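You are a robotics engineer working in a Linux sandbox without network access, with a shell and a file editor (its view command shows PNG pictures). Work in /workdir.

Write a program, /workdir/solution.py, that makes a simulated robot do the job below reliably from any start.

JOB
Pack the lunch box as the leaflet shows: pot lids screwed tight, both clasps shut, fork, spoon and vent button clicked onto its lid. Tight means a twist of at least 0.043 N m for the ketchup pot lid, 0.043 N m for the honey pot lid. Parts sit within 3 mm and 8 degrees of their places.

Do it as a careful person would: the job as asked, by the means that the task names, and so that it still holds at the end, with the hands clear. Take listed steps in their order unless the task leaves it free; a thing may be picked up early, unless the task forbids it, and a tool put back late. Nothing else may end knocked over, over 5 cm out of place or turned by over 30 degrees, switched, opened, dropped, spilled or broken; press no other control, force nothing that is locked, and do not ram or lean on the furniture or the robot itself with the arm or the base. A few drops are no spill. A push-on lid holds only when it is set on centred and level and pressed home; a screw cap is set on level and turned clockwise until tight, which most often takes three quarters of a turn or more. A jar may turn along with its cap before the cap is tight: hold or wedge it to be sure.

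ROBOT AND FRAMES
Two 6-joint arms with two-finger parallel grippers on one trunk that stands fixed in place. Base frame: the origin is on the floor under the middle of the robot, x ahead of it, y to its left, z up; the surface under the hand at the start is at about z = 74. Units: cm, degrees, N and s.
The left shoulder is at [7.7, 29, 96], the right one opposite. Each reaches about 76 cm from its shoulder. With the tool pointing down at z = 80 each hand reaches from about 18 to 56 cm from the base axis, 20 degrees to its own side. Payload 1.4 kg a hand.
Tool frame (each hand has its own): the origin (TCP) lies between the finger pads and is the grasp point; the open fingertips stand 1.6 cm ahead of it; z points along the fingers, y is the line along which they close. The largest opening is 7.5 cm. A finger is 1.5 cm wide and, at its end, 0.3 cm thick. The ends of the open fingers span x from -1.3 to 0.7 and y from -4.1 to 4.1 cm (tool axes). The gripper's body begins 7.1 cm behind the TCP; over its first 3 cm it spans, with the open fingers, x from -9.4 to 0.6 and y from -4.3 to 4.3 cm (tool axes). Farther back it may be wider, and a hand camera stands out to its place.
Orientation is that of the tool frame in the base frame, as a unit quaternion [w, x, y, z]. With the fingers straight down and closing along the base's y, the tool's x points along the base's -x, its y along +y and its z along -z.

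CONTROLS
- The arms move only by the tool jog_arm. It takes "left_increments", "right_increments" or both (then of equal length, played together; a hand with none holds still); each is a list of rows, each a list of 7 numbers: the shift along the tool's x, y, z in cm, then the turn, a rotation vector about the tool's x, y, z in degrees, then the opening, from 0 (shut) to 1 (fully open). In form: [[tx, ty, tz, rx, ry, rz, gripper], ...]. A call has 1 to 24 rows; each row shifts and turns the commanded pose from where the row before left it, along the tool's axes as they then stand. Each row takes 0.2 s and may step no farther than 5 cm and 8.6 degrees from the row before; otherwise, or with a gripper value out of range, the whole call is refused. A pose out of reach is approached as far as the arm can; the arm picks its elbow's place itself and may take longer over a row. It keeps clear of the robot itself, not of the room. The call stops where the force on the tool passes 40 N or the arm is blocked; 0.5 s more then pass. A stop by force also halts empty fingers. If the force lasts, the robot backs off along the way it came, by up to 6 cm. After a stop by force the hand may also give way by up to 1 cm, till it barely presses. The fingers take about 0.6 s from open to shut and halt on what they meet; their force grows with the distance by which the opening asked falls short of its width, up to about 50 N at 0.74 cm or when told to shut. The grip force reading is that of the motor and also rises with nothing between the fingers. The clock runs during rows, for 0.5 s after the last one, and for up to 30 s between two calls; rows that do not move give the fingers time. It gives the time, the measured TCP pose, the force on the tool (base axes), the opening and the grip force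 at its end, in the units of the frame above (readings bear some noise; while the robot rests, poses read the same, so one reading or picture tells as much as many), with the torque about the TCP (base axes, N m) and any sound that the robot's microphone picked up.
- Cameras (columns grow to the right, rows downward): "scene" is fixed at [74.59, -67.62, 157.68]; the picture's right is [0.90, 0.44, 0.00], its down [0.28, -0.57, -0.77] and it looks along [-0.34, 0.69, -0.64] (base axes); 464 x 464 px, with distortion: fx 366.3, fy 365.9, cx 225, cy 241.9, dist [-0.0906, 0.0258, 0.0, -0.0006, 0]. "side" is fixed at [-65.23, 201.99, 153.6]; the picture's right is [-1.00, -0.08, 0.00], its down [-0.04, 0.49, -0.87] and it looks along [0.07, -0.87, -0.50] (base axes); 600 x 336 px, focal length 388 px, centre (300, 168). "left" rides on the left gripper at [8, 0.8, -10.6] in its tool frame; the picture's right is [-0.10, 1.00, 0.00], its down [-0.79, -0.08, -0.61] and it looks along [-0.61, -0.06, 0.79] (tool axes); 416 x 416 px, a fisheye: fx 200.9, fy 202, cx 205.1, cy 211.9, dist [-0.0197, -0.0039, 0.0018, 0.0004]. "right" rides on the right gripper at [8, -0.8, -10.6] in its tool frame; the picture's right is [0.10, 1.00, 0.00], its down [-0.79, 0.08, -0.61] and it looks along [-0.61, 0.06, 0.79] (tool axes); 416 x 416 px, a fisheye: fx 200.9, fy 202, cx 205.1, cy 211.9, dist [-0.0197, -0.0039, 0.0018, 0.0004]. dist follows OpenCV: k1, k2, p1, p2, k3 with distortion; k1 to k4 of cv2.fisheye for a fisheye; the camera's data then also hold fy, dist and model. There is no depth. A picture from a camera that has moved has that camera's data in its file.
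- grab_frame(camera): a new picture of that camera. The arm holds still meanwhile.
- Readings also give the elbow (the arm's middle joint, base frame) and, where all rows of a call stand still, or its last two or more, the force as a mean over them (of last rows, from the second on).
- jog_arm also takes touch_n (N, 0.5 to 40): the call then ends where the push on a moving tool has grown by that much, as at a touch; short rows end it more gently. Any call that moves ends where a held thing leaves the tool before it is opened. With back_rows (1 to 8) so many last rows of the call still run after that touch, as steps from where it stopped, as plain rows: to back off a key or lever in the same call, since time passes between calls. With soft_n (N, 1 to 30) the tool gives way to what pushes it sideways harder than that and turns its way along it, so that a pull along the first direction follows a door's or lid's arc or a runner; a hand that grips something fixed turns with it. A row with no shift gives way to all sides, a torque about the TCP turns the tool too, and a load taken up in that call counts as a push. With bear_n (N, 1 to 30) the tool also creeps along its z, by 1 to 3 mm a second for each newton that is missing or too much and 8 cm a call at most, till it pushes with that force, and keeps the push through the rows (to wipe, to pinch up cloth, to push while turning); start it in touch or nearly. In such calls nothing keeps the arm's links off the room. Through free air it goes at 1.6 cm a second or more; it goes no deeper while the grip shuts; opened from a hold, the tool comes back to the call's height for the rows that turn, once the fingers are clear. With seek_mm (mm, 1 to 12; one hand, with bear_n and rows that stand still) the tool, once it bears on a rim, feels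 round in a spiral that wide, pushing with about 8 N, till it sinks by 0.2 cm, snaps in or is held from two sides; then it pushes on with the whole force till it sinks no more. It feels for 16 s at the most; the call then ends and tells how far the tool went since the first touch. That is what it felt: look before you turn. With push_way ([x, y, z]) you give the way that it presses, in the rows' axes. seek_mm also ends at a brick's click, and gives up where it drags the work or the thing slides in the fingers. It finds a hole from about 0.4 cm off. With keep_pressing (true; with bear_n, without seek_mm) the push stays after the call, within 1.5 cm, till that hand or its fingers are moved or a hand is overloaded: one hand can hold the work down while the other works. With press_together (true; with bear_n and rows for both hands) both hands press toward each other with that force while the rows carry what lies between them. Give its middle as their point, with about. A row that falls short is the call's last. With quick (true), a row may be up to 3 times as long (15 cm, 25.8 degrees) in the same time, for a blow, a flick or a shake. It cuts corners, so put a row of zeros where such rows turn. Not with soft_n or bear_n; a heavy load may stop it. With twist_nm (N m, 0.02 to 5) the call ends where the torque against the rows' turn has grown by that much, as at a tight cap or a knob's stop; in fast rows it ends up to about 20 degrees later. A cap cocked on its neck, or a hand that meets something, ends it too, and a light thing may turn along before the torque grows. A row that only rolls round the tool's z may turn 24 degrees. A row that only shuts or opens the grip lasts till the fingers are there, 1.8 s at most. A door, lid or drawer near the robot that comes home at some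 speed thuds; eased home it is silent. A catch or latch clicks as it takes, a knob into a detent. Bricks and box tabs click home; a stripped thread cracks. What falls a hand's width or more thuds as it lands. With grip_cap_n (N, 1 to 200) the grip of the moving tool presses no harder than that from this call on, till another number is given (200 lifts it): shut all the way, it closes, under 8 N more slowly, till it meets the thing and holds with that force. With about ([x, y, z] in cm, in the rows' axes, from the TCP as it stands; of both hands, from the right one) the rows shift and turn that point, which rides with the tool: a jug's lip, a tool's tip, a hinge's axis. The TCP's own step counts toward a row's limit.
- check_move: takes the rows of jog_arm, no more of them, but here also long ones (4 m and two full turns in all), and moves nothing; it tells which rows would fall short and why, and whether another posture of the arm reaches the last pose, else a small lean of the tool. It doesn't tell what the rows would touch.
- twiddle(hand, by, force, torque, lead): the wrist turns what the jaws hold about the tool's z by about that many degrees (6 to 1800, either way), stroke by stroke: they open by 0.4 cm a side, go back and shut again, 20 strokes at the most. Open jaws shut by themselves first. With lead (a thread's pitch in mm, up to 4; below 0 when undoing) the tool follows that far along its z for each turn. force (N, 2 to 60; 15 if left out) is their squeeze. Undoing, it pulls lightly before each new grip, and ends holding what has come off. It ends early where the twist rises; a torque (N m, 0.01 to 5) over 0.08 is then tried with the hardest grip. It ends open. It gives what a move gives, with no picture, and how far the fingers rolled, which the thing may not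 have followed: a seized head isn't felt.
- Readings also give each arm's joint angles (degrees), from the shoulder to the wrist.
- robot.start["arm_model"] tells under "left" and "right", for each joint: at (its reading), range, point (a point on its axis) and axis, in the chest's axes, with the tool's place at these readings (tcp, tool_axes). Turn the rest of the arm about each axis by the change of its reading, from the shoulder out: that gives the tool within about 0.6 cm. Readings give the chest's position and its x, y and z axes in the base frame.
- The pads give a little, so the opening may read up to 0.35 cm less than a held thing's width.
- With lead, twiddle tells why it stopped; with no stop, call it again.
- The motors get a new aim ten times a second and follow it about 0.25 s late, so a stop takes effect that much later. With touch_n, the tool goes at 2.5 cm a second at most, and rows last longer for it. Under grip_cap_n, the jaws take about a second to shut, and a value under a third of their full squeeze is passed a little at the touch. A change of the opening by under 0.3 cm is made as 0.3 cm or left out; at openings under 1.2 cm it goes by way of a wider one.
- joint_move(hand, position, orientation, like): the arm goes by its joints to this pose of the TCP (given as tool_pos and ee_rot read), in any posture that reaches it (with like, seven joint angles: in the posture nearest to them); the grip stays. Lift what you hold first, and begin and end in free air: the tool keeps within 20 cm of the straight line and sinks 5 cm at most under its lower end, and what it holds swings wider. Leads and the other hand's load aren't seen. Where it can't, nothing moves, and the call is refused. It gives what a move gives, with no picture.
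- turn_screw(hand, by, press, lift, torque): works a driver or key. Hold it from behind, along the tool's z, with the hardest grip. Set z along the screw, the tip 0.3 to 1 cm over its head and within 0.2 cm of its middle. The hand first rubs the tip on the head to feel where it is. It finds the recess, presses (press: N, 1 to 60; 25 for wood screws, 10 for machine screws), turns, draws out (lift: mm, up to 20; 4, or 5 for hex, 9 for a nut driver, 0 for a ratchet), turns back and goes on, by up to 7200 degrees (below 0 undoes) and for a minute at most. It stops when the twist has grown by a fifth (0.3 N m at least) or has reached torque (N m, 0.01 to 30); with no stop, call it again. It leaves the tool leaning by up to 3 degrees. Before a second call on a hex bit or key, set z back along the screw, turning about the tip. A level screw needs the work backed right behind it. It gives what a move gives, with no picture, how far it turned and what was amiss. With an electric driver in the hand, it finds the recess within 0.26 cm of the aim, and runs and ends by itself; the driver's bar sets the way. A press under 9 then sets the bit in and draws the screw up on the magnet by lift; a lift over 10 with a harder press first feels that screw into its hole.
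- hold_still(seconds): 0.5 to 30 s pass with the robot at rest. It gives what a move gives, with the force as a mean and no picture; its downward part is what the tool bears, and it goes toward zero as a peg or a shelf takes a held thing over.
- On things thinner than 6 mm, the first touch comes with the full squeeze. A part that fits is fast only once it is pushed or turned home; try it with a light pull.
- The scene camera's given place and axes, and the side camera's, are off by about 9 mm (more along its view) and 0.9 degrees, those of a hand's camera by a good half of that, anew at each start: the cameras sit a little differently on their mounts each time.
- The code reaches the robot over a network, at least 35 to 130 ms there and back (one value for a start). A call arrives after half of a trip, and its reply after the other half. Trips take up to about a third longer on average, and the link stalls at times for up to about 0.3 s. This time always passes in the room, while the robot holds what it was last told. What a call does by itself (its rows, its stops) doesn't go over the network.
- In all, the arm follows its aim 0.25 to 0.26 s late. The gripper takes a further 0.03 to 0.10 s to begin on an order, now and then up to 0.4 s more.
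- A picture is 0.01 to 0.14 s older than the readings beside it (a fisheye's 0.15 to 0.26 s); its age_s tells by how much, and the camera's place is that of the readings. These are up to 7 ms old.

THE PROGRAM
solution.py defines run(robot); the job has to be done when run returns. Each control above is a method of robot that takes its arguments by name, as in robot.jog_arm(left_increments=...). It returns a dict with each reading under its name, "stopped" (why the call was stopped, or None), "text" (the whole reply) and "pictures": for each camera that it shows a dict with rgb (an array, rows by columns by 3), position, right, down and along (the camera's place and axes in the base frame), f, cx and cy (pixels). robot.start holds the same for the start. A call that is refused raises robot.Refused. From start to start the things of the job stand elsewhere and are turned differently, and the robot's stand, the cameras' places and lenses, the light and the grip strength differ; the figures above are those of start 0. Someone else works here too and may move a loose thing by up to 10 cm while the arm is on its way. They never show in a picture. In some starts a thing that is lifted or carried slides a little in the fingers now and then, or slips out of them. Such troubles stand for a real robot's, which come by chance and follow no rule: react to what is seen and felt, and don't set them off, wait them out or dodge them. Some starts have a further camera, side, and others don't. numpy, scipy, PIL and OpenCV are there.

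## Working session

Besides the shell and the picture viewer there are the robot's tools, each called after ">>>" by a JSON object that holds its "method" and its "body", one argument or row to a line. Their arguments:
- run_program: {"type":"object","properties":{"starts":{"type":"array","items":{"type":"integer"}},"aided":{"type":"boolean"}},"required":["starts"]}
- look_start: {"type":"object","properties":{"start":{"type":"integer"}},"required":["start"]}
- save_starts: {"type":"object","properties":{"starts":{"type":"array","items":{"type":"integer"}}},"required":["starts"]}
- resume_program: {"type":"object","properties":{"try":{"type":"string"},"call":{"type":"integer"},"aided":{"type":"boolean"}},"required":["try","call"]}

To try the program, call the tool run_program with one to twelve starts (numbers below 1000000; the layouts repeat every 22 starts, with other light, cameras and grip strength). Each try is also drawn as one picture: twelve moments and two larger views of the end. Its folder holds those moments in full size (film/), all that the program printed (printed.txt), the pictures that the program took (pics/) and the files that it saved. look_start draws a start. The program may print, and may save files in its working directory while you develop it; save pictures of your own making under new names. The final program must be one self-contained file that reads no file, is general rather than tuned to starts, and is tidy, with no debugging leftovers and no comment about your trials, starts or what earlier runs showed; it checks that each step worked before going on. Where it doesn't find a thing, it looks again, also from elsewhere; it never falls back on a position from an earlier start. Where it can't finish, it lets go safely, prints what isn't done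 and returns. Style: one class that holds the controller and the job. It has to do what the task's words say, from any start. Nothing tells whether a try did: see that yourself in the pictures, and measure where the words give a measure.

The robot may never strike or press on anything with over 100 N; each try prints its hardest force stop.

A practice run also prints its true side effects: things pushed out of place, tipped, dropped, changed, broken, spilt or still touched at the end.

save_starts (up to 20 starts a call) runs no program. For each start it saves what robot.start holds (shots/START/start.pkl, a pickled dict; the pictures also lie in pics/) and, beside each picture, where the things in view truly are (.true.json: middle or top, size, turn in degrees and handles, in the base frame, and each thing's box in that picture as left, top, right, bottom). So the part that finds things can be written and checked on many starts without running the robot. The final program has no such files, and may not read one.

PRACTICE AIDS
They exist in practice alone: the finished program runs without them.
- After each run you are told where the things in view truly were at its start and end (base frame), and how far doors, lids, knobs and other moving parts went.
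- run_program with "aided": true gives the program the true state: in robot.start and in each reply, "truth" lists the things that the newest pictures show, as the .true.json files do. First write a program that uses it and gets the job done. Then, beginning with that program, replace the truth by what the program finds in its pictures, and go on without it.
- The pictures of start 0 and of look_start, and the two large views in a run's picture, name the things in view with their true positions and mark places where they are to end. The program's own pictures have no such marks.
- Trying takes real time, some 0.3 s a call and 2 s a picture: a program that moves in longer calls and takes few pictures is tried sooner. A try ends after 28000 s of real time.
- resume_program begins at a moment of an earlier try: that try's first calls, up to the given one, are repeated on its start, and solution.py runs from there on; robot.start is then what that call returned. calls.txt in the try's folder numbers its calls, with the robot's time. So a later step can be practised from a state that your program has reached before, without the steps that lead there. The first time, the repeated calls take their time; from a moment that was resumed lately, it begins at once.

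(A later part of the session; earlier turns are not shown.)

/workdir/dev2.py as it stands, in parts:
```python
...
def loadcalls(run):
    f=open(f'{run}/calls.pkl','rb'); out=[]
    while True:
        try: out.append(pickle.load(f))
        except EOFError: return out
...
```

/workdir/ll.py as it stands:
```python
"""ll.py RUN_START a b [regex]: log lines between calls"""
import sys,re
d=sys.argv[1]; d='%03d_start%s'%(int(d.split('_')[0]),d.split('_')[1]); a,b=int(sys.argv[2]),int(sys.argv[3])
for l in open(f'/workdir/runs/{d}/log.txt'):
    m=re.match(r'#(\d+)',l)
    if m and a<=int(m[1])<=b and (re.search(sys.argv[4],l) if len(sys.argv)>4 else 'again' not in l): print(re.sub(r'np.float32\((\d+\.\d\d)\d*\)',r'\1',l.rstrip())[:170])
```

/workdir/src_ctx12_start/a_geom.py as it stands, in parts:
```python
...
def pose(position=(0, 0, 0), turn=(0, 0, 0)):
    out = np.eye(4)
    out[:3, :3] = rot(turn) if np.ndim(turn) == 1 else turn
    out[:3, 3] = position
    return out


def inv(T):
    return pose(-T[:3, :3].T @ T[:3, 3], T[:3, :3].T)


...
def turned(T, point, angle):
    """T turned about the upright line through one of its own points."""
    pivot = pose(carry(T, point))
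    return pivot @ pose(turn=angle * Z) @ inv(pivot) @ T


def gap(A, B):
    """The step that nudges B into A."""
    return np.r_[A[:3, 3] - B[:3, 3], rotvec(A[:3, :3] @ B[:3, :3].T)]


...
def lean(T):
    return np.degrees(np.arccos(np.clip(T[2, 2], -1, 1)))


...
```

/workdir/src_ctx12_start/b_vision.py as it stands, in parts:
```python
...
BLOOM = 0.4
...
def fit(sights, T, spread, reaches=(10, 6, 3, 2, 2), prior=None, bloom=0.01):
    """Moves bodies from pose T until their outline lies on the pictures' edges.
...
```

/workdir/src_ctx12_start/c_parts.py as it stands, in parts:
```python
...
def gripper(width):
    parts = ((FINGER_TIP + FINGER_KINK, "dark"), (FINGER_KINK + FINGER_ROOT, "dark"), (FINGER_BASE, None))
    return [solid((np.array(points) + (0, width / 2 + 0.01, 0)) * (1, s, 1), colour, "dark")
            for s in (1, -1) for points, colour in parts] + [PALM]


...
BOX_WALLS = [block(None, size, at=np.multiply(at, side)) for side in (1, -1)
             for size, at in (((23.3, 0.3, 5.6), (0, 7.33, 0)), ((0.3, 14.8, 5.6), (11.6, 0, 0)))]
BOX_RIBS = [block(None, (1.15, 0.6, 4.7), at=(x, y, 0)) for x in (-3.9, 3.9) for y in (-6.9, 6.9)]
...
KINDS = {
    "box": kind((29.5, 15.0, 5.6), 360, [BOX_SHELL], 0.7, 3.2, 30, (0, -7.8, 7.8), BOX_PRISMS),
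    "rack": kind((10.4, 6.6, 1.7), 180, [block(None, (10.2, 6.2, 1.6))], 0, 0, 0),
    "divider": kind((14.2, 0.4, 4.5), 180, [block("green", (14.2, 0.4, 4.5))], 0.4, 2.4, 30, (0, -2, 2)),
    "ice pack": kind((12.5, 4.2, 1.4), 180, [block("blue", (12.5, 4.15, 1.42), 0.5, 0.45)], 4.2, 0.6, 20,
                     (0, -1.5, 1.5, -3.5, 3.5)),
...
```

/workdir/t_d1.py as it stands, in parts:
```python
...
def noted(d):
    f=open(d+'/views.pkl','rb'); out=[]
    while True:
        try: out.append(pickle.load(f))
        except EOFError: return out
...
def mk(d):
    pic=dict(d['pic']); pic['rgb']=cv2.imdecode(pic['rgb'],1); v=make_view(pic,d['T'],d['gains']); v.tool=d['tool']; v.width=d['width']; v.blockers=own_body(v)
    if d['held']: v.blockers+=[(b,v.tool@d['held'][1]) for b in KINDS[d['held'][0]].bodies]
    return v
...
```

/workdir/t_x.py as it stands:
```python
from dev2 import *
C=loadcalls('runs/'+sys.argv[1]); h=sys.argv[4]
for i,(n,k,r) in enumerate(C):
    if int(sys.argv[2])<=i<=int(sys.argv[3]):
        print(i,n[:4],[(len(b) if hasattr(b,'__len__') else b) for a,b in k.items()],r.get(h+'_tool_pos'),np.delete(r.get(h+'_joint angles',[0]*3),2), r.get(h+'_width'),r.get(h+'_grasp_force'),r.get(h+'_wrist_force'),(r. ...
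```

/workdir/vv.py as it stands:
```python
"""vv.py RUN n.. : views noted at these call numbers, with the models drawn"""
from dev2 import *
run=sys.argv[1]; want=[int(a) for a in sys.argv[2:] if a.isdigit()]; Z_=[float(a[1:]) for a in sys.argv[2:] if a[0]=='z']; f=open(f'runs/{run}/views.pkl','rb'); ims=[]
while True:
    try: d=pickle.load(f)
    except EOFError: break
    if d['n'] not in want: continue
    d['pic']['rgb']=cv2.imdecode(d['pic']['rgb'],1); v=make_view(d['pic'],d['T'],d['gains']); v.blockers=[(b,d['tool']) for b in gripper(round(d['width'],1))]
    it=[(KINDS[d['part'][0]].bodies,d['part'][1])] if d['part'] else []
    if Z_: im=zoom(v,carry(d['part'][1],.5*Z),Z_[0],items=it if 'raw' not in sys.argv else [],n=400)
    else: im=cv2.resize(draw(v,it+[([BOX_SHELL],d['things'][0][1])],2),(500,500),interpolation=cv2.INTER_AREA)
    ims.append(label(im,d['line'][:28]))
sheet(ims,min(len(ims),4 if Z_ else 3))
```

>>> {"method": "run_program", "body": {
  "starts": [16,18,17,19],
  "aided": true
}}

```text
start 16: the program ran to its end; ended at 416 s after 252 calls; force stops 0; side effects: lunch tomato broken; picture: runs/051_start16/film.png
truly, at the start (base frame, cm): lunch box middle [54.1, -8.3, 77.6], turned -93.0 degrees; divider middle [53.6, -28.6, 77.5], turned -93.0 degrees; divider middle [53.4, -33.0, 77.5], turned -93.0 degrees; ice pack middle [47.2, -44.1, 75.5], turned -180.0 degrees; egg bread finger middle [36.4, -33.0, 75.6], turned -90.0 degrees; egg bread finger middle [38.8, -42.7, 75.6], turned -40.0 degrees; pink snack cup middle [32.3, -16.4, 76.1], turned 172.0 degrees; purple snack cup middle [27.3, -23.8, 75.9], turned 9.0 degrees; cherry tomato middle [41.4, -26.2, 76.2], turned -93.0 degrees; round cheese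 middle [26.7, -8.5, 75.0], turned 8.0 degrees; ketchup pot middle [35.7, -9.6, 76.5], turned -85.0 degrees; honey pot middle [28.3, 7.6, 76.2], turned -157.0 degrees; lunch box lid middle [51.9, 20.3, 76.2], turned -3.0 degrees; ketchup pot lid middle [33.5, 14.4, 75.4], turned -112.0 degrees; honey pot lid middle [32.4, 25.8, 75.4], turned -162.0 degrees; lunch fork middle [42.3, 0.3, 75.3], turned -93.0 degrees
truly, at the end (base frame, cm): lunch box middle [54.1, -8.3, 77.6], turned -93.0 degrees; divider middle [53.6, -28.6, 77.5], turned -93.0 degrees; divider middle [53.4, -33.0, 77.5], turned -93.0 degrees; ice pack middle [47.2, -44.1, 75.5], turned -180.0 degrees; egg bread finger middle [36.4, -33.0, 75.6], turned -90.0 degrees; egg bread finger middle [38.6, -42.6, 75.6], turned -40.0 degrees; pink snack cup middle [32.3, -16.4, 76.1], turned 172.0 degrees; purple snack cup middle [27.3, -23.8, 75.9], turned 9.0 degrees; round cheese middle [26.8, -8.5, 75.0], turned 8.0 degrees; ketchup pot middle [35.7, -9.6, 76.5], turned -85.0 degrees; honey pot middle [28.3, 7.6, 76.2], turned -157.0 degrees; lunch box lid middle [51.9, 20.3, 76.2], turned -3.0 degrees; ketchup pot lid middle [33.5, 14.4, 75.4], turned -112.0 degrees; honey pot lid middle [32.4, 25.8, 75.4], turned -162.0 degrees; lunch fork middle [42.3, 0.3, 75.3], turned -93.0 degrees; lunch spoon middle [41.6, -14.7, 75.3], turned -93.0 degrees
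tomato step 2.84/2.0 2.73/5.6 2.79/2.6L 2.77/3.6 2.81/2.4 2.74/0.1 2.63/0.1>2.86/0.1 2.74/0.1 2.56/0.1 2.76/0.0 2.76/0.1 2.81/3.4>2.56/0.1 2.73/0.1>2.86/0.1 2.72/0.1 2.60/0.0 2.60/0.1 2.70/0.0 2.70/0.0 2.70/0.1 2.80/0.1 2.80/0.1 2.80/0.1 2.70/0.0 2.70/0.0
cheese step 3.11/6.3 3.11/6.6 3.09/9.4 3.15/3.1 3.18/1.8 3.15/3.1 3.09/8.3 3.22/0.8
bread step 3.33/1.2 3.35/1.0 3.37/0.7L 3.30/1.8 3.42/0.3 3.33/1.3 3.44/1.0 3.36/0.7L

start 18: the program ran to its end; ended at 406 s after 253 calls; force stops 0; side effects: lunch tomato broken; picture: runs/051_start18/film.png
truly, at the start (base frame, cm): lunch box middle [56.3, 3.6, 77.6], turned -80.0 degrees; divider middle [53.7, -20.4, 77.5], turned -92.0 degrees; divider middle [53.6, -24.8, 77.5], turned -92.0 degrees; ice pack middle [49.4, -33.8, 75.5], turned 89.0 degrees; egg bread finger middle [36.6, -25.1, 75.6], turned -89.0 degrees; egg bread finger middle [33.7, -37.5, 75.4], turned 168.0 degrees; pink snack cup middle [34.1, -8.0, 76.1], turned -92.0 degrees; purple snack cup middle [33.8, -16.8, 76.1], turned -92.0 degrees; cherry tomato middle [41.5, -18.2, 76.2], turned -92.0 degrees; round cheese middle [30.0, 0.1, 75.8], turned 8.0 degrees; ketchup pot middle [36.3, 6.7, 76.5], turned 133.0 degrees; honey pot middle [34.3, 16.0, 76.5], turned -92.0 degrees; lunch box lid middle [40.4, 37.3, 76.0], turned -179.0 degrees; ketchup pot lid middle [42.6, 24.6, 75.4], turned -159.0 degrees; honey pot lid middle [27.8, 23.0, 75.0], turned 93.0 degrees; lunch fork middle [41.8, 8.3, 75.3], turned -92.0 degrees
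truly, at the end (base frame, cm): lunch box middle [56.3, 3.6, 77.6], turned -80.0 degrees; divider middle [53.7, -20.4, 77.5], turned -92.0 degrees; divider middle [53.6, -24.8, 77.5], turned -92.0 degrees; ice pack middle [49.4, -33.8, 75.5], turned 89.0 degrees; egg bread finger middle [36.6, -25.1, 75.6], turned -89.0 degrees; egg bread finger middle [35.0, -38.1, 75.4], turned 167.0 degrees; pink snack cup middle [34.1, -8.0, 76.1], turned -92.0 degrees; purple snack cup middle [33.8, -16.8, 76.1], turned -92.0 degrees; cherry tomato middle [41.5, -18.3, 76.2], turned -92.0 degrees; round cheese middle [30.4, 0.0, 75.8], turned 9.0 degrees; ketchup pot middle [36.3, 6.7, 76.5], turned 133.0 degrees; honey pot middle [34.3, 16.0, 76.5], turned -92.0 degrees; lunch box lid middle [40.4, 37.3, 76.0], turned -179.0 degrees; ketchup pot lid middle [42.6, 24.6, 75.4], turned -159.0 degrees; honey pot lid middle [27.8, 23.0, 75.0], turned 93.0 degrees; lunch fork middle [41.8, 8.3, 75.3], turned -92.0 degrees
tomato step 2.77/4.1L 2.75/4.7 2.81/3.3 2.79/4.4L 2.82/2.7 2.86/1.6 2.89/1.7 2.75/4.2L 2.81/2.2>2.82/3.1 2.81/0.6L 2.70/0.0 2.70/0.0 2.58/0.0 2.79/0.0 2.69/0.1 2.69/0.2 2.69/0.1 2.60/0.0>2.86/0.1 2.69/0.0 2.69/0.0 2.69/0.1 2.69/0.1 2.58/0.1>2.87/0.1 2.79/0.0
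cheese step 3.16/4.4 3.15/5.9 3.20/1.9 3.16/4.6 3.15/4.8 3.15/5.2 3.20/2.3 3.16/4.8
bread step 3.38/0.9 3.38/0.6 3.32/1.2 3.33/0.8 3.33/1.8 3.18/1.3L>3.20/1.9 3.20/1.6 3.32/1.1

start 17: the program ran to its end; ended at 419 s after 261 calls; force stops 0; side effects: none; picture: runs/051_start17/film.png
truly, at the start (base frame, cm): lunch box middle [55.5, -1.4, 77.6], turned 104.0 degrees; divider middle [55.5, -27.8, 77.5], turned -89.0 degrees; divider middle [55.6, -32.2, 77.5], turned -89.0 degrees; ice pack middle [63.9, -42.8, 75.5], turned 176.0 degrees; egg bread finger middle [29.5, -42.0, 75.4], turned -168.0 degrees; egg bread finger middle [43.8, -44.2, 75.6], turned -163.0 degrees; pink snack cup middle [51.2, -20.7, 76.1], turned -148.0 degrees; purple snack cup middle [32.9, -31.9, 76.1], turned 108.0 degrees; cherry tomato middle [43.2, -26.3, 76.2], turned -89.0 degrees; round cheese middle [37.2, -20.3, 75.8], turned 37.0 degrees; ketchup pot middle [30.8, -22.9, 76.5], turned -91.0 degrees; honey pot middle [34.1, 7.5, 76.5], turned -89.0 degrees; lunch box lid middle [54.4, 28.0, 76.0], turned 157.0 degrees; ketchup pot lid middle [34.4, 13.5, 75.4], turned -4.0 degrees; honey pot lid middle [29.8, 20.9, 75.4], turned 47.0 degrees; lunch fork middle [42.1, 0.2, 75.3], turned -89.0 degrees
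truly, at the end (base frame, cm): lunch box middle [55.5, -1.4, 77.6], turned 104.0 degrees; divider middle [55.6, -27.3, 77.5], turned -94.0 degrees; divider middle [55.4, -31.8, 77.5], turned -94.0 degrees; ice pack middle [63.9, -42.8, 75.5], turned 176.0 degrees; egg bread finger middle [29.7, -41.8, 75.5], turned -170.0 degrees; egg bread finger middle [43.8, -44.2, 75.6], turned -163.0 degrees; pink snack cup middle [51.2, -20.7, 76.1], turned -148.0 degrees; purple snack cup middle [32.9, -31.9, 76.1], turned 108.0 degrees; cherry tomato middle [43.1, -25.6, 76.2], turned -80.0 degrees; round cheese middle [37.5, -20.3, 75.8], turned 37.0 degrees; ketchup pot middle [30.8, -22.9, 76.5], turned -91.0 degrees; honey pot middle [34.1, 7.5, 76.5], turned -89.0 degrees; lunch box lid middle [54.4, 28.0, 76.0], turned 157.0 degrees; ketchup pot lid middle [34.4, 13.5, 75.4], turned -4.0 degrees; honey pot lid middle [29.8, 20.9, 75.4], turned 47.0 degrees; lunch fork middle [42.1, 0.2, 75.3], turned -89.0 degrees
tomato shut 2.62/5.1 2.66/3.2 2.66/4.5 2.76/0.7 2.77/1.4 2.71/1.5 2.67/3.7 2.71/2.4 2.75/1.3 2.76/0.8 2.77/0.9 2.77/1.1>2.44/17.1 2.59/1.2>2.61/0.6 2.55/2.1 2.48/1.5 2.44/2.5 2.48/2.0 2.42/3.1 2.44/1.7 2.40/1.6 2.17/4.5 2.15/2.4 0.90/0.1>0.00/39.0 0.79/0.1>0.12/5.4
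cheese shut 3.12/5.0 3.18/2.1 3.13/5.4 3.18/2.4 3.19/1.7 3.23/0.5 3.13/5.0 3.13/5.2
bread shut 3.34/2.1 3.10/4.6 3.24/2.8 3.08/4.1 3.46/1.1 3.48/1.2 3.51/0.6 3.17/2.9

start 19: the program ran to its end; ended at 424 s after 252 calls; force stops 0; side effects: none; picture: runs/051_start19/film.png
truly, at the start (base frame, cm): lunch box middle [54.5, 7.2, 77.6], turned -90.0 degrees; divider middle [54.9, -13.1, 77.5], turned -90.0 degrees; divider middle [54.9, -17.5, 77.5], turned -90.0 degrees; ice pack middle [47.7, -23.5, 75.5], turned 94.0 degrees; egg bread finger middle [31.3, -30.5, 75.4], turned -141.0 degrees; egg bread finger middle [46.8, -30.8, 75.3], turned 92.0 degrees; pink snack cup middle [35.0, -1.2, 76.1], turned -90.0 degrees; purple snack cup middle [32.1, 7.6, 76.1], turned 170.0 degrees; cherry tomato middle [42.6, -11.3, 76.2], turned -90.0 degrees; round cheese middle [28.6, -16.8, 75.5], turned -160.0 degrees; ketchup pot middle [34.5, 15.3, 76.5], turned -90.0 degrees; honey pot middle [31.2, 24.9, 76.5], turned -106.0 degrees; lunch box lid middle [51.1, 35.7, 76.2], turned 0.0 degrees; ketchup pot lid middle [33.8, 30.8, 75.4], turned -90.0 degrees; honey pot lid middle [35.3, 43.0, 75.4], turned 111.0 degrees; lunch fork middle [42.3, 15.2, 75.3], turned -90.0 degrees
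truly, at the end (base frame, cm): lunch box middle [54.5, 7.2, 77.6], turned -90.0 degrees; divider middle [54.9, -13.1, 77.5], turned -90.0 degrees; divider middle [54.9, -17.5, 77.5], turned -90.0 degrees; ice pack middle [47.7, -23.5, 75.5], turned 94.0 degrees; egg bread finger middle [31.0, -30.7, 75.4], turned -142.0 degrees; egg bread finger middle [46.8, -30.9, 75.3], turned 92.0 degrees; pink snack cup middle [35.0, -1.2, 76.1], turned -90.0 degrees; purple snack cup middle [32.1, 7.6, 76.1], turned 170.0 degrees; cherry tomato middle [42.9, -11.4, 76.2], turned -91.0 degrees; round cheese middle [28.6, -17.0, 75.5], turned -160.0 degrees; ketchup pot middle [34.5, 15.3, 76.5], turned -90.0 degrees; honey pot middle [31.2, 24.9, 76.5], turned -106.0 degrees; lunch box lid middle [51.1, 35.7, 76.2], turned 0.0 degrees; ketchup pot lid middle [33.8, 30.8, 75.4], turned -90.0 degrees; honey pot lid middle [35.3, 43.0, 75.4], turned 111.0 degrees; lunch fork middle [42.3, 15.2, 75.3], turned -90.0 degrees
tomato shut 2.93/1.8 2.81/4.6 2.81/4.6 2.81/4.8 2.93/0.3 2.81/4.1 2.81/4.1 2.81/4.5 2.81/5.2 2.77/5.2 2.77/5.0 2.77/5.3 2.77/4.1 2.85/2.9 2.81/4.0 2.81/4.0 2.81/4.2 2.85/2.9 2.70/4.3 2.77/2.5 2.81/2.1 2.70/4.9 2.77/3.2 2.62/4.4
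cheese shut 3.12/4.2 3.15/2.0 3.12/3.9 3.08/5.5 3.15/2.6 3.15/0.7 3.15/3.0 3.08/5.0
bread shut 3.27/2.0 3.53/0.4 3.34/1.3 3.19/3.0 3.19/2.7 3.19/2.4 3.12/3.8 3.53/0.7
```

```bash
cd /workdir
for s in 14 16 17 18 19 21; do python3 ll.py 50_$s 0 2000 'END (tomato|cheese|pink|purple)|measure (tomato|cheese)|PLAN (tomato|cheese)| put ' | awk '/END (tomato|cheese)/{print p2; print p1; print} /END p/{print} {if ($0 !~ /PLAN/){p2=p1; p1=$0}}' | sed "s/^/$s /" | cut -c1-110; done
```

```text
14 #306 END purple cup 0.35 [-.06 .03 .11 -.58 .18 1.68] [-.15 -3.54 .40 -39.0 .00]
14 #594 measure cheese [0.05 -.01 -.08 -.50 -.20 .08] 1.00 0.27
14 #597 put [0.21 .10 1.50 .21 -.74 .11] 89.76 0
14 #602 END cheese 0.65 [0.14 .01 .18 1.42 .34 .85] [0.14 -3.49 .80 -42.0 .00]
14 #664 measure tomato [-.02 .02 .00 .47 -.00 -.30] 0.94 0.56
14 #672 put [0.00 .00 .36 -.02 -.08 -.10] 65.13 0
14 #677 END tomato 1.02 [0.19 .12 .04 .27 -1.08 -1.64] [0.17 3.67 -.10 -143.0 104.0]
16 #376 END purple cup 0.14 [-.00 -.02 .05 -.19 .65 -.63] [0.00 -3.60 .40 37.0 .00]
16 #398 END pink cup 0.27 [0.02 -.06 .08 .06 -.42 -.71] [0.00 3.60 .40 -114.0 .00]
16 #411 measure cheese [0.06 .01 -.05 .11 -.10 -.02] 0.97 0.31
16 #415 put [-.07 .00 .93 .13 .30 -.07] 79.79 0
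16 #420 END cheese 0.48 [-.10 .04 .01 .66 .16 -.54] [-.10 -3.50 .80 96.0 .00]
16 #432 measure tomato [-.05 .03 -.03 .28 .08 -.12] 0.92 0.48
16 #438 put [0.03 .08 .67 .13 .51 -.10] 66.47 0
16 #443 END tomato 0.80 [0.09 .15 .10 -.46 -.10 .29] [0.00 3.80 .80 104.0 .00]
17 #355 END purple cup 0.34 [-.02 -.07 .11 .18 .13 -.59] [-.03 -3.62 .40 19.0 .00]
17 #391 END pink cup 0.47 [0.08 .06 .15 -.55 -.87 -.94] [0.08 3.76 .40 -179.0 .00]
17 #402 measure cheese [0.07 .03 -.07 -.25 -.01 .07] 0.81 0.26
17 #408 put [0.12 -.09 1.07 -.10 .23 -.19] 66.79 0
17 #413 END cheese 1.03 [0.17 -.15 .09 1.86 .08 .11] [0.10 -3.68 .80 -63.0 .00]
17 #424 measure tomato [-.05 .02 .01 .31 .18 .07] 0.91 0.43
17 #430 put [-.20 .03 .26 .23 .75 .07] 63.79 0
17 #435 END tomato 0.97 [-.16 .15 -.04 .11 .30 .17] [-.19 3.86 .80 -169.0 .00]
18 #380 END purple cup 0.21 [0.00 -.03 .07 .06 .31 1.15] [0.07 -3.64 .40 -28.0 .00]
18 #585 END pink cup 0.42 [0.02 -.03 .14 .62 -.44 .14] [-.03 3.55 .40 -106.0 .00]
18 #596 measure cheese [0.10 -.02 .01 -.13 -.12 .03] 0.99 0.33
18 #605 put [-.03 .01 .96 -.04 -.28 -.21] 66.26 0
18 #610 END cheese 0.55 [-.11 .04 .11 .40 -.27 .34] [-.15 -3.62 .80 87.0 .00]
18 #623 measure tomato [-.09 .05 .01 .46 .16 -.04] 0.87 0.40
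18 #633 put [0.13 -.07 .17 -.06 -.51 .27] 66.48 0
18 #638 END tomato 1.12 [0.17 -.18 .09 -.12 -.75 -.66] [0.14 3.40 .80 40.0 .00]
19 #492 END purple cup 0.29 [0.01 .05 .10 -.45 .34 .71] [-.00 -3.58 .40 -81.0 .00]
19 #518 END pink cup 0.48 [0.10 .03 .07 .71 -.20 -1.03] [0.09 3.55 .40 44.0 .00]
19 #531 measure cheese [0.15 .04 .07 -.18 .25 -.13] 1.00 0.37
19 #536 put [-.08 .06 .93 -.55 .18 -.12] 78.63 0
19 #541 END cheese 1.00 [0.20 .09 .13 .64 -.05 -.44] [0.22 -3.57 .80 -63.0 .00]
19 #552 measure tomato [-.02 -.00 .04 -.09 .20 .05] 0.79 0.29
19 #559 put [-.01 -.01 .39 -.10 -.01 .25] 63.41 0
19 #564 END tomato 2.76 [0.42 .44 .02 -.75 .50 -1.83] [0.38 3.97 .00 179.0 115.0]
21 #345 END purple cup 0.45 [0.03 .09 .11 -.71 .74 .98] [0.04 -3.50 .40 -39.0 .00]
21 #374 END pink cup 0.22 [0.00 .00 .06 -1.22 .50 1.38] [0.06 3.70 .40 -94.0 .00]
21 #384 measure cheese [0.05 -.00 -.06 -.05 .04 .14] 0.95 0.37
21 #393 put [0.06 .02 1.06 -.20 .19 .03] 61.78 0
21 #398 END cheese 0.80 [-.05 .17 .15 -1.55 -1.56 -1.47] [-.06 -3.40 .80 148.0 .00]
21 #410 measure tomato [-.05 .01 .03 .09 .17 -.01] 0.86 0.39
21 #414 put [0.23 -.34 .75 -.25 -.37 -.12] 67.02 0
21 #419 END tomato 1.55 [0.22 -.26 .02 -1.45 .28 -1.26] [0.16 3.40 .80 -135.0 .00]
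```

```bash
cd /workdir && python3 ll.py 50_14 340 368 '.' | grep -v inspect | cut -c1-120; python3 t_x.py 050_start14 356 367 left | cut -c1-150;  python3 ll.py 50_18 395 423 '.' | grep -v inspect | cut -c1-120; python3 t_x.py 050_start18 415 422 left | cut -c1-150
```

```text
#344 laid [-.10 -.02 .01 -1.05 .34 -.15]
#346 lies [-.38 -.00 .02 .08 .01 -.55] [-.38 3.56 .40 166.0 .00]
#359 laid [0.03 .04 .27 .08 -1.04 -.16]
#361 lies [0.14 .07 .02 -.00 .07 1.52] [0.20 3.63 .40 167.0 .00]
#366 TROUBLE the pink cup has slipped out of the fingers lose:927 < send:908 < nudge:992 < sink:1034 < lay:1966
356 jog_ [2] [46.27, 2.07, 79.94] [ 34.4  57.   60.3  56.1 101.3  56. ] 4.78 3.6 [-1.9, 0.9, 0.0] 
357 jog_ [2] [46.45, 1.88, 79.95] [ 34.5  57.   60.3  55.6 101.4  56. ] 4.78 2.8 [0.4, -0.6, -0.1] 
358 jog_ [2] [46.37, 1.95, 79.91] [ 34.4  57.   60.4  55.7 101.4  56. ] 4.78 3.7 [1.5, -1.7, -0.5] 
359 jog_ [2] [46.31, 2.06, 79.72] [ 34.4  57.   60.8  55.4 101.3  56. ] 4.78 3.5 [2.7, -2.4, 1.7] 
360 jog_ [3] [46.31, 2.12, 79.74] [ 34.3  57.   60.8  55.6 101.4  55.9] 5.97 0.2 [-3.1, 1.4, 0.0] 
361 grab [4] None [0 0] None None None 
362 jog_ [5, 5] [46.29, 2.12, 79.82] [ 34.4  57.   60.6  55.9 101.5  55.8] 3.59 0.1 [-5.5, 4.3, -0.2] 
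363 jog_ [5, 5] [46.31, 2.16, 79.88] [ 34.3  57.   60.4  56.1 101.5  55.8] 1.19 0.0 [-6.3, 3.4, 0.5] 
364 jog_ [5, 5] [46.26, 2.18, 79.91] [ 34.3  57.   60.4  56.2 101.5  55.8] 0.0 0.0 [-2.2, 0.8, -1.6] 
365 jog_ [5, 5] [46.27, 2.18, 79.92] [ 34.3  57.   60.4  56.2 101.5  55.8] 0.0 0.1 [-0.6, 0.0, -0.3] 
366 jog_ [2] [46.2, 2.23, 79.97] [ 34.4  57.   60.3  56.5 101.5  55.8] 0.0 0.0 [-1.6, 1.0, -1.5] 
367 jog_ [3] [46.17, 2.26, 80.0] [ 34.3  57.   60.2  56.8 101.5  55.8] 0.81 0.1 [-2.4, 1.2, -0.4] 
#395 measure pink cup [0.05 .02 -.01 -.14 .20 .02] 1.00 0.33
#400 laid [0.04 .21 .30 -.07 -.57 .08]
#402 lies [0.10 .27 .01 .03 -.11 .23] [0.08 3.81 .40 -16.0 .00]
#414 laid [0.02 -.03 .49 -.98 -.10 -.11]
#416 lies [0.18 .18 -.00 .05 -.10 .31] [0.21 3.75 .40 -15.0 .00]
#421 TROUBLE the pink cup has slipped out of the fingers lose:927 < send:908 < nudge:992 < sink:1034 < lay:1966
415 jog_ [3] [45.5, -3.5, 80.26] [38.7 58.6 57.1 48.3 89.4 16.4] 5.98 0.1 [-1.5, -0.2, -1.0] 
416 grab [4] None [0 0] None None None 
417 jog_ [5, 5] [45.57, -3.48, 80.27] [38.7 58.6 57.1 48.2 89.5 16.5] 3.59 0.0 [0.4, -2.1, -2.3] 
418 jog_ [5, 5] [45.6, -3.45, 80.27] [38.6 58.6 57.1 48.2 89.4 16.5] 1.17 0.0 [1.6, -2.1, -0.3] 
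419 jog_ [5, 5] [45.64, -3.43, 80.28] [38.6 58.6 57.1 48.1 89.4 16.5] 0.0 0.2 [-2.2, 1.8, 0.3] 
420 jog_ [5, 5] [45.65, -3.42, 80.28] [38.6 58.6 57.1 48.1 89.4 16.5] 0.0 0.1 [-2.3, 2.4, -1.3] 
421 jog_ [2] [45.73, -3.45, 80.36] [38.5 58.6 57.  48.1 89.5 16.6] 0.0 0.0 [3.5, -3.4, -0.7] 
422 jog_ [3] [45.76, -3.42, 80.3] [38.5 58.6 57.2 47.9 89.4 16.7] 0.8 0.1 [-3.6, 3.1, -1.4] 
```

```bash
cd /workdir && python3 ll.py 50_20 100 420 '.' | awk '/PLAN divider/{c++} c>=1' | grep -v -E 'slid\?|locate' | cut -c1-125 | head -52
```

```text
#131 PLAN divider right 0.82 14.00 1.50
#139 down [0.04 .04 .06 -.07 .27 -.05]
#140 picked [0.01 .03 .09 -.08 .34 -.04] 0.34 33.40
#143 measure divider [0.04 .00 .00 -.14 -.06 -.05] 1.00 0.12
#153 askew [-.21 .29 5.88 1.07 .37 21.9]
#155 under rim [-.12 .07 4.91 .30 .24 22.0]
#159 measure divider [-.00 -.00 .00 -.07 .15 .09] 0.98 0.14
#163 aligned [-.08 .13 4.81 .23 -.25 .04]
#165 rib [-.02 -.06 3.55 -.66 -.58 -.09]
#166 put [0.02 .07 .16 .05 .14 -.10] 62.91 1.50
#171 inspect divider [0.09 .03 -.07 .30 -1.12 -.10] 0.98 0.20 (0.73, 239.99)
#171 inspect divider [0.09 .03 -.07 .30 -1.12 -.10] 0.98 0.20 (0.99, np.float32(186.0))
#171 END divider 0.11 [0.00 .01 -.07 .30 -1.12 -.10] [-3.81 .05 .40 .00 .00]
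#171 SAVED divider
#171 PLAN divider right 0.75 14.00 1.50
#177 down [0.28 .07 .34 .68 -.71 -.28]
#178 picked [0.34 .05 .34 .60 -.91 -.20] 0.32 33.90
#181 measure divider [-.02 .02 -.00 -.43 .04 .05] 0.99 0.12
#186 askew [-.09 .08 5.34 .76 .33 22.0]
#188 under rim [-.06 -.05 4.96 .59 .34 22.0]
#192 measure divider [0.00 .00 -.00 -.05 -.02 -.08] 0.99 0.14
#194 aligned [-.09 .29 5.12 1.27 .25 -.01]
#197 stuck [-.07 .30 4.07 .33 .02 -.21]
#199 measure divider [-.03 -.00 .00 -.42 -3.31 -.54] 0.89 0.23
#204 askew [0.07 -.29 4.05 -.40 1.65 21.7]
#206 under rim [0.08 -.35 4.19 -.44 1.65 21.7]
#217 nobox (0.28, 95.15)
#217 measure divider [-.00 -.01 -.00 .03 .00 -.12] 0.87 0.24
#218 aligned [0.03 -.10 4.04 1.19 3.41 .14]
#221 rib [0.06 -.10 3.81 1.05 3.46 .16]
#222 put [0.20 .00 3.33 .05 -.11 -.16] 59.75 1.50
#227 inspect divider [-.19 -.29 .67 10.2 4.00 1.84] 0.51 0.18 (0.73, 249.88)
#227 inspect divider [-.19 -.29 .67 10.2 4.00 1.84] 0.51 0.18 (0.87, 217.12)
#227 END divider 1.23 [0.13 -1.08 .58 10.2 4.00 1.84] [4.18 -.07 3.60 3.00 36.0] [-3.82 .14 .40 .00 .00]
#227 PLAN divider right 0.75 14.00 1.50
#229 inspect divider [0.03 .16 .00 .02 .00 .38] 0.02 0.20 (0.70, 227.48)
#278 missing divider [45.0 -1.84 75.8]
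#278 PLAN divider right 0.75 14.00 1.50
#280 inspect divider [0.17 .01 -.00 -.00 .01 .55] 0.01 0.60 (0.72, 226.14)
#329 missing divider [45.0 -1.82 75.2]
#329 PLAN divider right 0.75 14.00 1.50
#331 inspect divider [-.07 -.00 .00 .00 -.03 1.45] 0.02 0.48 (0.72, 229.09)
#381 missing divider [45.0 -1.82 75.2]
#381 PLAN divider right 0.75 14.00 1.50
#383 inspect divider [-.09 -.00 .00 .00 -.03 .71] 0.02 0.49 (0.73, 229.73)
```

```bash
cd /workdir && python3 t_x.py 050_start20 186 222 right | awk '{$3="";$4=""; print}' | cut -c1-120; python3 - <<'E'
from dev2 import *
C=loadcalls('runs/050_start20'); last=None
for i in range(186,224):
    T=C[i][2].get('truth') or []
    b=[t for t in T if t['name']=='lunch box']; d=sorted([t for t in T if t['name']=='divider'],key=lambda t:-t['centre'][2])
    cur=str([(t['centre'],t['yaw'],t['tilt']) for t in b+d[:1]])
    if cur!=last: print(i,cur)
    last=cur
E
```

```text
186 jog_   -1.58, 85.16] [ 35.6 45.3 70.4 46.7 87. -10. ] 0.32 33.8 [0.8, 0.9, -0.8]
187 jog_   -1.7, 84.78] [ 35.6 45.4 71.1 46.2 87. -10. ] 0.32 33.5 [-3.1, -2.7, 0.5]
188 jog_   -1.69, 84.77] [ 35.6 45.4 71.1 46.1 87. -10. ] 0.32 34.3 [0.3, 0.7, 0.5]
189 jog_   -1.56, 84.83] [35.6 45.3 71. 45.6 91.6 7.8] 0.32 33.9 [-1.0, -1.3, 0.1]
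190 jog_   -1.66, 84.85] [35.6 45.4 71. 45.8 92.6 10.6] 0.32 34.1 [-2.3, -1.5, -0.7]
191 jog_   -1.69, 84.85] [35.6 45.4 71. 45.9 93. 11.3] 0.32 33.7 [-3.2, -1.7, -0.7]
192 grab   [0 0] None None None
193 jog_   -1.57, 84.94] [35.7 45.4 70.7 46. 93. 11.4] 0.32 34.1 [-4.9, -4.1, -1.2]
194 jog_   -1.55, 84.94] [35.7 45.4 70.7 46. 93. 11.3] 0.32 33.9 [-3.7, -1.5, -1.7]
195 jog_   -1.57, 84.81] [35.6 45.8 70.2 46.2 93. 11.4] 0.32 33.2 [-6.0, -3.6, 0.9]
196 jog_   -1.42, 84.7] [35.7 46.1 70.1 45.9 93.1 11.4] 0.32 33.7 [-6.2, -4.3, 5.3]
197 jog_   -1.55, 83.84] [35.7 47.3 69.8 46.1 93.1 11.5] 0.34 30.1 [-3.9, -3.7, 5.1]
198 jog_   -1.85, 84.77] [35.6 47.3 67.5 49.8 93.1 11.5] 0.34 30.3 [-3.0, -3.0, -2.3]
199 grab   [0 0] None None None
200 jog_   -1.98, 84.41] [35.1 50.1 63.2 53.3 92.5 12. ] 0.34 30.1 [-6.9, -5.8, -0.2]
201 jog_   -1.86, 84.14] [35.1 50.3 63.4 52.5 92.6 12. ] 0.34 30.1 [0.6, 1.2, 2.5]
202 jog_   -1.91, 84.09] [35. 50.3 63.5 51.9 88.2 -6.1] 0.34 30.4 [-6.1, -3.7, -0.2]
203 jog_   -1.86, 84.07] [35. 50.3 63.5 52.4 86.7 -9.1] 0.34 30.6 [1.5, 0.3, 0.0]
204 jog_   -1.98, 83.84] [35. 50.6 63.5 52.6 86.7 -9.4] 0.34 30.4 [-4.8, -2.2, -0.2]
205 jog_   -1.92, 83.92] [35.1 50.5 63.5 52.7 86.8 -9.4] 0.34 30.5 [1.9, 0.8, -0.5]
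206 jog_   -1.99, 84.0] [35. 50.4 63.5 52.8 86.7 -9.4] 0.34 29.9 [0.7, 0.3, -1.5]
207 jog_   -2.16, 83.96] [35. 50.4 63.5 53.1 91.6 7.5] 0.34 30.8 [0.7, -0.5, 0.6]
208 jog_   -2.36, 83.92] [35.1 50.5 63.5 53.3 93.3 10.9] 0.34 30.3 [-5.7, -4.9, -0.8]
209 jog_   -2.34, 83.79] [35. 50.5 63.9 52.8 93.1 11.4] 0.34 29.7 [2.0, 1.2, 1.9]
210 jog_   -2.34, 83.77] [34.9 50.5 63.9 52.7 92.9 11.6] 0.34 30.6 [-6.1, -5.4, 0.1]
211 jog_   -2.26, 83.77] [34.8 50.5 63.9 52.7 92.4 11.6] 0.34 30.5 [-0.9, -1.7, 0.5]
212 jog_   -2.22, 83.76] [34.8 50.5 63.9 52.6 92.2 11.6] 0.34 31.0 [1.9, 0.4, 1.4]
213 jog_   -1.78, 83.74] [34.5 50.4 64.1 51.4 90.7 11.9] 0.34 30.3 [2.1, 0.1, 1.2]
214 jog_   -1.8, 83.73] [34.5 50.4 64.1 51.5 90.7 11.8] 0.34 30.7 [0.6, -0.7, 0.6]
215 jog_   -1.81, 83.72] [34.5 50.5 64.1 51.5 90.7 11.7] 0.34 30.3 [-4.3, -4.2, -1.4]
216 jog_   -1.83, 83.73] [34.5 50.4 64.1 51.5 90.7 11.7] 0.34 30.5 [0.1, -0.7, 0.1]
217 grab   [0 0] None None None
218 jog_   -1.15, 83.79] [34.5 50.5 64.1 50.4 89.3 12.8] 0.34 30.5 [-2.5, -2.7, 0.3]
219 jog_   -1.17, 83.7] [34.5 50.5 64.2 50.2 89.3 12.8] 0.34 30.6 [0.2, -0.5, 1.9]
220 jog_   -1.19, 83.55] [34.4 50.7 64.2 50.2 89.2 12.7] 0.34 30.5 [-4.2, -2.9, 2.0]
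221 jog_   -1.18, 83.54] [34.4 50.7 64.1 50.2 89.2 12.7] 0.34 30.5 [-4.9, -3.9, 2.7]
222 jog_   -0.77, 83.03] [36. 53.6 59.7 53.4 92.9 13.6] 0.34 30.2 [-9.6, -8.4, 10.4]
186 [([44.0, 1.1, 77.6], -66.0, 0), ([45.5, -2.3, 82.7], -44.0, 1)]
187 [([44.0, 1.1, 77.6], -66.0, 0), ([45.4, -2.4, 82.4], -44.0, 1)]
189 [([44.0, 1.1, 77.6], -66.0, 0), ([45.6, -2.2, 82.4], -62.0, 1)]
190 [([44.0, 1.1, 77.6], -66.0, 0), ([45.6, -2.3, 82.4], -65.0, 1)]
191 [([44.0, 1.1, 77.6], -66.0, 0), ([45.6, -2.4, 82.4], -66.0, 1)]
193 [([44.0, 1.1, 77.6], -66.0, 0), ([45.7, -2.3, 82.6], -66.0, 1)]
195 [([44.0, 1.1, 77.6], -66.0, 0), ([45.8, -2.3, 82.5], -66.0, 1)]
196 [([44.0, 1.1, 77.6], -66.0, 0), ([45.9, -2.2, 82.4], -66.0, 2)]
197 [([44.0, 1.1, 77.6], -66.0, 0), ([46.0, -2.2, 81.6], -66.0, 9)]
198 [([44.0, 1.1, 77.6], -66.0, 0), ([45.6, -2.5, 82.4], -66.0, 9)]
200 [([44.0, 1.1, 77.6], -66.0, 0), ([45.8, -2.6, 82.1], -67.0, 7)]
201 [([44.0, 1.1, 77.6], -66.0, 0), ([45.9, -2.4, 81.8], -67.0, 7)]
202 [([44.0, 1.1, 77.6], -66.0, 0), ([46.1, -2.5, 81.8], -49.0, 7)]
203 [([44.0, 1.1, 77.6], -66.0, 0), ([45.8, -2.4, 81.7], -45.0, 7)]
204 [([44.0, 1.1, 77.6], -66.0, 0), ([45.7, -2.5, 81.5], -45.0, 7)]
206 [([44.0, 1.1, 77.6], -66.0, 0), ([45.6, -2.6, 81.6], -45.0, 7)]
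207 [([44.0, 1.1, 77.6], -66.0, 0), ([45.6, -2.8, 81.6], -62.0, 6)]
208 [([44.0, 1.1, 77.6], -66.0, 0), ([45.8, -3.1, 81.6], -66.0, 6)]
209 [([44.0, 1.1, 77.6], -66.0, 0), ([45.8, -3.2, 81.4], -66.0, 6)]
211 [([44.0, 1.2, 77.6], -66.0, 0), ([45.8, -3.2, 81.4], -66.0, 6)]
212 [([44.0, 1.2, 77.6], -66.0, 0), ([45.8, -3.1, 81.4], -66.0, 6)]
213 [([44.3, 1.8, 77.6], -67.0, 0), ([46.0, -2.6, 81.4], -67.0, 7)]
218 [([44.5, 2.5, 77.6], -68.0, 0), ([46.2, -1.9, 81.4], -68.0, 8)]
220 [([44.5, 2.5, 77.6], -68.0, 0), ([46.2, -1.9, 81.2], -68.0, 8)]
222 [([44.5, 2.6, 77.6], -68.0, 0), ([46.2, -1.8, 81.0], -68.0, 6)]
```

```bash
cd /workdir && sed -n '/^def fit(/,/^def mapper/p' src/b_vision.py | head -90; cat t_ih.py | head -20; cat t_pl.py | head -12
```

```text
def fit(sights, T, spread, reaches=(10, 6, 3, 2, 2), prior=None, bloom=0.01):
    """Moves bodies from pose T until their outline lies on the pictures' edges.

    sights are pairs of a view and the bodies; spread is how far the pose may be from the prior
    (six numbers, or a covariance), and bloom how many pixels too large or small the whole may look.
    The result tells the pose and how much of the outline was met.
    """
    prior = T if prior is None else prior
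    belief = np.linalg.inv(spread) if np.ndim(spread) == 2 else np.diag(1 / np.square(spread))
    out = Record(T=T, cov=np.linalg.inv(belief), support=0.0, count=0, length=0, miss=np.inf)
    belief = block_diag(belief, 1 / bloom ** 2)
    for reach in reaches:
        lines = [(view, outline(view, bodies, out.T, 2.5 if reach <= 3 else 4.0)) for view, bodies in sights]
        terms = [(slopes(view, line, out.T), *find_edges(view, line, reach)) for view, line in lines if line]
        if not terms:
            return out
        slope, error, weight = map(np.concatenate, zip(*terms))
        slope, step, off = np.c_[slope, np.ones(len(slope))], np.zeros(7), np.r_[gap(out.T, prior), 0]
        noise = 0.7 if reach <= 3 else 0.4 * reach
        for width in (1.0 * reach, 0.5 * reach, 0.3 * reach, 0.25 * reach):
            trust = weight / (1 + ((error - slope @ step) / max(width, 0.8)) ** 2) ** 2 / noise ** 2
            normal = slope.T @ (slope * trust[:, None]) + belief
            step = np.linalg.solve(normal, slope.T @ (trust * error) - belief @ off)
        left = np.abs(error - slope @ step)
        met = weight * (left < 1.2)
        out = Record(T=nudged(out.T, step[:6]), cov=np.linalg.inv(normal)[:6, :6], support=met.mean(),
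                     count=met.sum(), length=len(met), miss=np.sqrt(met @ left ** 2 / max(met.sum(), 1e-6)))
    return out


def rating(found):
    return found.support * (1.2 - 0.6 * min(found.miss, 1))
"""t_ih.py RUNNOS name: in-hand middle by the truth, before and after measuring (tool axes)"""
from t_d1 import *
import re
for r in sys.argv[2:]:
  for run in sorted(glob.glob(f'runs/{int(r):03d}_start*')):
    C=loadcalls(run)
    for d in noted(run):
        if not d['part'] or not re.search(sys.argv[1],d['part'][0]) or 'measure' not in d['line']: continue
        name=d['part'][0]; v=mk(d); B=fit([(v,[BOX_SHELL]+BOX_LUGS+clasp(1,-6.)+clasp(-1,-6.))],d['things'][0][1],(.2,.2,.1,.2,.2,.5),(5,3,2,2)).T
        mid=KINDS[name].size[2]/2*Z; tl=tlocal(C[d['n']][2].get('truth',[]),name)
        if not tl: continue
        I=inv(d['tool']); est=carry(I@d['part'][1],mid); nom=carry(d['held'][1],mid); t=min(tl,key=lambda t:norm(carry(I@B,t[:3])-est)); tr=carry(I@B,t[:3]); s=np.sign(nom[1]) if 'cup' in name else 1
        print(run[5:8],run[-1],d['n'],name[:6],'true',tr*(1,s,1),'nom-true',(nom-tr)*(1,s,1),'est-true',(est-tr)*(1,s,1),'tilt %d/%.0f'%(t[4],lean(d['part'][1])),'w',d['width'],d['line'].split()[-2])
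"""t_pl.py RUN n : planning at a saved state"""
from dev2 import *
import dev
def st(run,n):
    s=int(run.split('start')[1]); p=packer(pickle.load(open(f'shots/{s%22}/start.pkl','rb'))); vars(p).update(pickle.load(open(f'runs/{run}/state_{n}.pkl','rb'))); type(p).note=lambda *a,**k:None
    p.steps=dev.STEPS[len(dev.STEPS)-len(p.steps):]
    for k in p.parts:
        if getattr(k,'step',None): k.step=next(s for s in dev.STEPS if s.name==k.step.name and np.allclose(s.place,k.step.place,atol=.8))
    return p
if __name__=='__main__':
    p=st(sys.argv[1],sys.argv[2]); step=p.steps[0]; part=p.named(step.name)[0]
    room=p.seat_room(step); seat=p.seating(step,p.box.T,room); tk,rm=p.taking(part)
```

```bash
cd /workdir && cat t_d1.py | head -24; cat > t_dv.py <<'E'
from t_d1 import *
run='runs/050_start20'
for d in noted(run):
    if d['n'] in (192,199,217) and 'measure' in d['line']:
        v=mk(d); v.blockers=[(b,d['tool']) for b in gripper(round(d['width'],1))]+[(b,d['things'][0][1]) for b in BOX_WALLS+BOX_RIBS]
        before=d['tool']@d['held'][1]; slide=.12; twist=1.5
        axes=np.kron(np.eye(2),d['tool'][:3,:3]); lee=np.array([slide,.05*twist,slide,twist,slide*40,twist]); spread=axes@np.diag(lee**2)@axes.T
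        for a in (-12,-8,-4,0,4,8,12):
            st=d['tool']@turned(np.eye(4),1.0*Z,0)@pose(1.0*Z)@pose(turn=a*Y)@pose(-1.0*Z)@d['held'][1]
            f=fit([(v,KINDS['divider'].bodies)],st,spread,(8,5,3,2,2),st,BLOOM)
            print(d['n'],a,gap(inv(d['tool'])@f.T,d['held'][1]).round(2),'%.1f %.2f %.2f %d'%(lean(f.T),f.support,f.miss,f.length))
E
python3 t_dv.py; python3 vv.py 050_start20 192 199 227
```

```text
"""estimate against truth for noted views: t_d1.py RUNNO name word"""
from dev2 import *
def noted(d):
    f=open(d+'/views.pkl','rb'); out=[]
    while True:
        try: out.append(pickle.load(f))
        except EOFError: return out
def tlocal(tr,name):
    b=[t for t in tr if t['name']=='lunch box']
    if not b: return []
    B=pose(np.subtract(b[0]['centre'],(0,0,2.8)),b[0]['yaw']*Z)
    return [np.r_[carry(inv(B),t['centre']),wrapped(t['yaw']-b[0]['yaw'],180),t['tilt']] for t in tr if TN.get(t['name'],t['name'])==name]
def mk(d):
    pic=dict(d['pic']); pic['rgb']=cv2.imdecode(pic['rgb'],1); v=make_view(pic,d['T'],d['gains']); v.tool=d['tool']; v.width=d['width']; v.blockers=own_body(v)
    if d['held']: v.blockers+=[(b,v.tool@d['held'][1]) for b in KINDS[d['held'][0]].bodies]
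    return v
if __name__=='__main__':
  name=sys.argv[2]
  for run in sorted(glob.glob(f'runs/{int(sys.argv[1]):03d}_start*')):
    C=loadcalls(run); k=0
    for d in noted(run):
        if not d['part'] or d['part'][0]!=name or sys.argv[3] not in d['line']: continue
        v=mk(d); B=fit([(v,[BOX_SHELL]+BOX_LUGS+clasp(1,-6.)+clasp(-1,-6.))],d['things'][0][1],(.3,.3,.1,.3,.3,1),(5,3,2,2)).T
        L=inv(B)@d['part'][1]; m=carry(L,KINDS[name].size[2]/2*Z); tl=tlocal(C[d['n']][2].get('truth',[]),name)
192 -12 [-0.63  0.01  0.15  0.38 -7.44  0.64] 8.5 0.93 0.25 69
192 -8 [-0.37  0.03  0.11 -0.24 -3.95  0.41] 5.0 0.97 0.19 70
192 -4 [-0.11  0.02  0.06 -0.12 -1.34  0.05] 2.4 1.00 0.20 72
192 0 [ 0.    0.01 -0.   -0.04 -0.07 -0.09] 1.1 0.99 0.13 73
192 4 [ 0.15 -0.01 -0.08  0.1   1.41 -0.31] 0.4 0.98 0.17 72
192 8 [ 0.35 -0.02 -0.17  0.06  3.28 -0.47] 2.2 0.94 0.24 76
192 12 [ 0.59 -0.01 -0.29 -0.43  5.94 -0.63] 4.9 0.88 0.32 79
199 -12 [ -0.7   -0.     0.15   0.09 -10.53   0.05] 9.4 0.99 0.14 66
199 -8 [-0.53 -0.01  0.12  0.17 -8.4  -0.13] 7.3 0.96 0.18 68
199 -4 [-0.29 -0.01  0.07 -0.08 -5.81 -0.38] 4.7 0.94 0.27 69
199 0 [-0.03 -0.    0.   -0.42 -3.31 -0.54] 2.2 0.89 0.23 70
199 4 [ 0.21  0.   -0.08 -0.66 -1.15 -0.69] 0.2 0.85 0.23 73
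199 8 [ 0.43 -0.   -0.18 -0.99  2.19 -0.83] 3.4 0.81 0.32 77
199 12 [ 0.64 -0.01 -0.29 -1.24  6.2  -0.93] 7.4 0.77 0.39 79
217 -12 [-0.73 -0.02  0.15  0.57 -7.51  0.54] 7.9 0.99 0.14 64
217 -8 [-0.52 -0.02  0.12  0.51 -5.13  0.27] 5.6 0.99 0.14 63
217 -4 [-0.3  -0.02  0.07  0.38 -2.64  0.05] 3.3 0.99 0.20 65
217 0 [-0.05 -0.02  0.    0.14 -0.24 -0.12] 1.8 0.91 0.25 69
217 4 [ 0.19 -0.02 -0.08 -0.09  1.9  -0.3 ] 2.5 0.84 0.21 73
217 8 [ 0.41 -0.02 -0.18 -0.34  3.98 -0.42] 4.2 0.82 0.28 76
217 12 [ 0.64 -0.02 -0.29 -0.61  6.62 -0.51] 6.7 0.80 0.29 76
```

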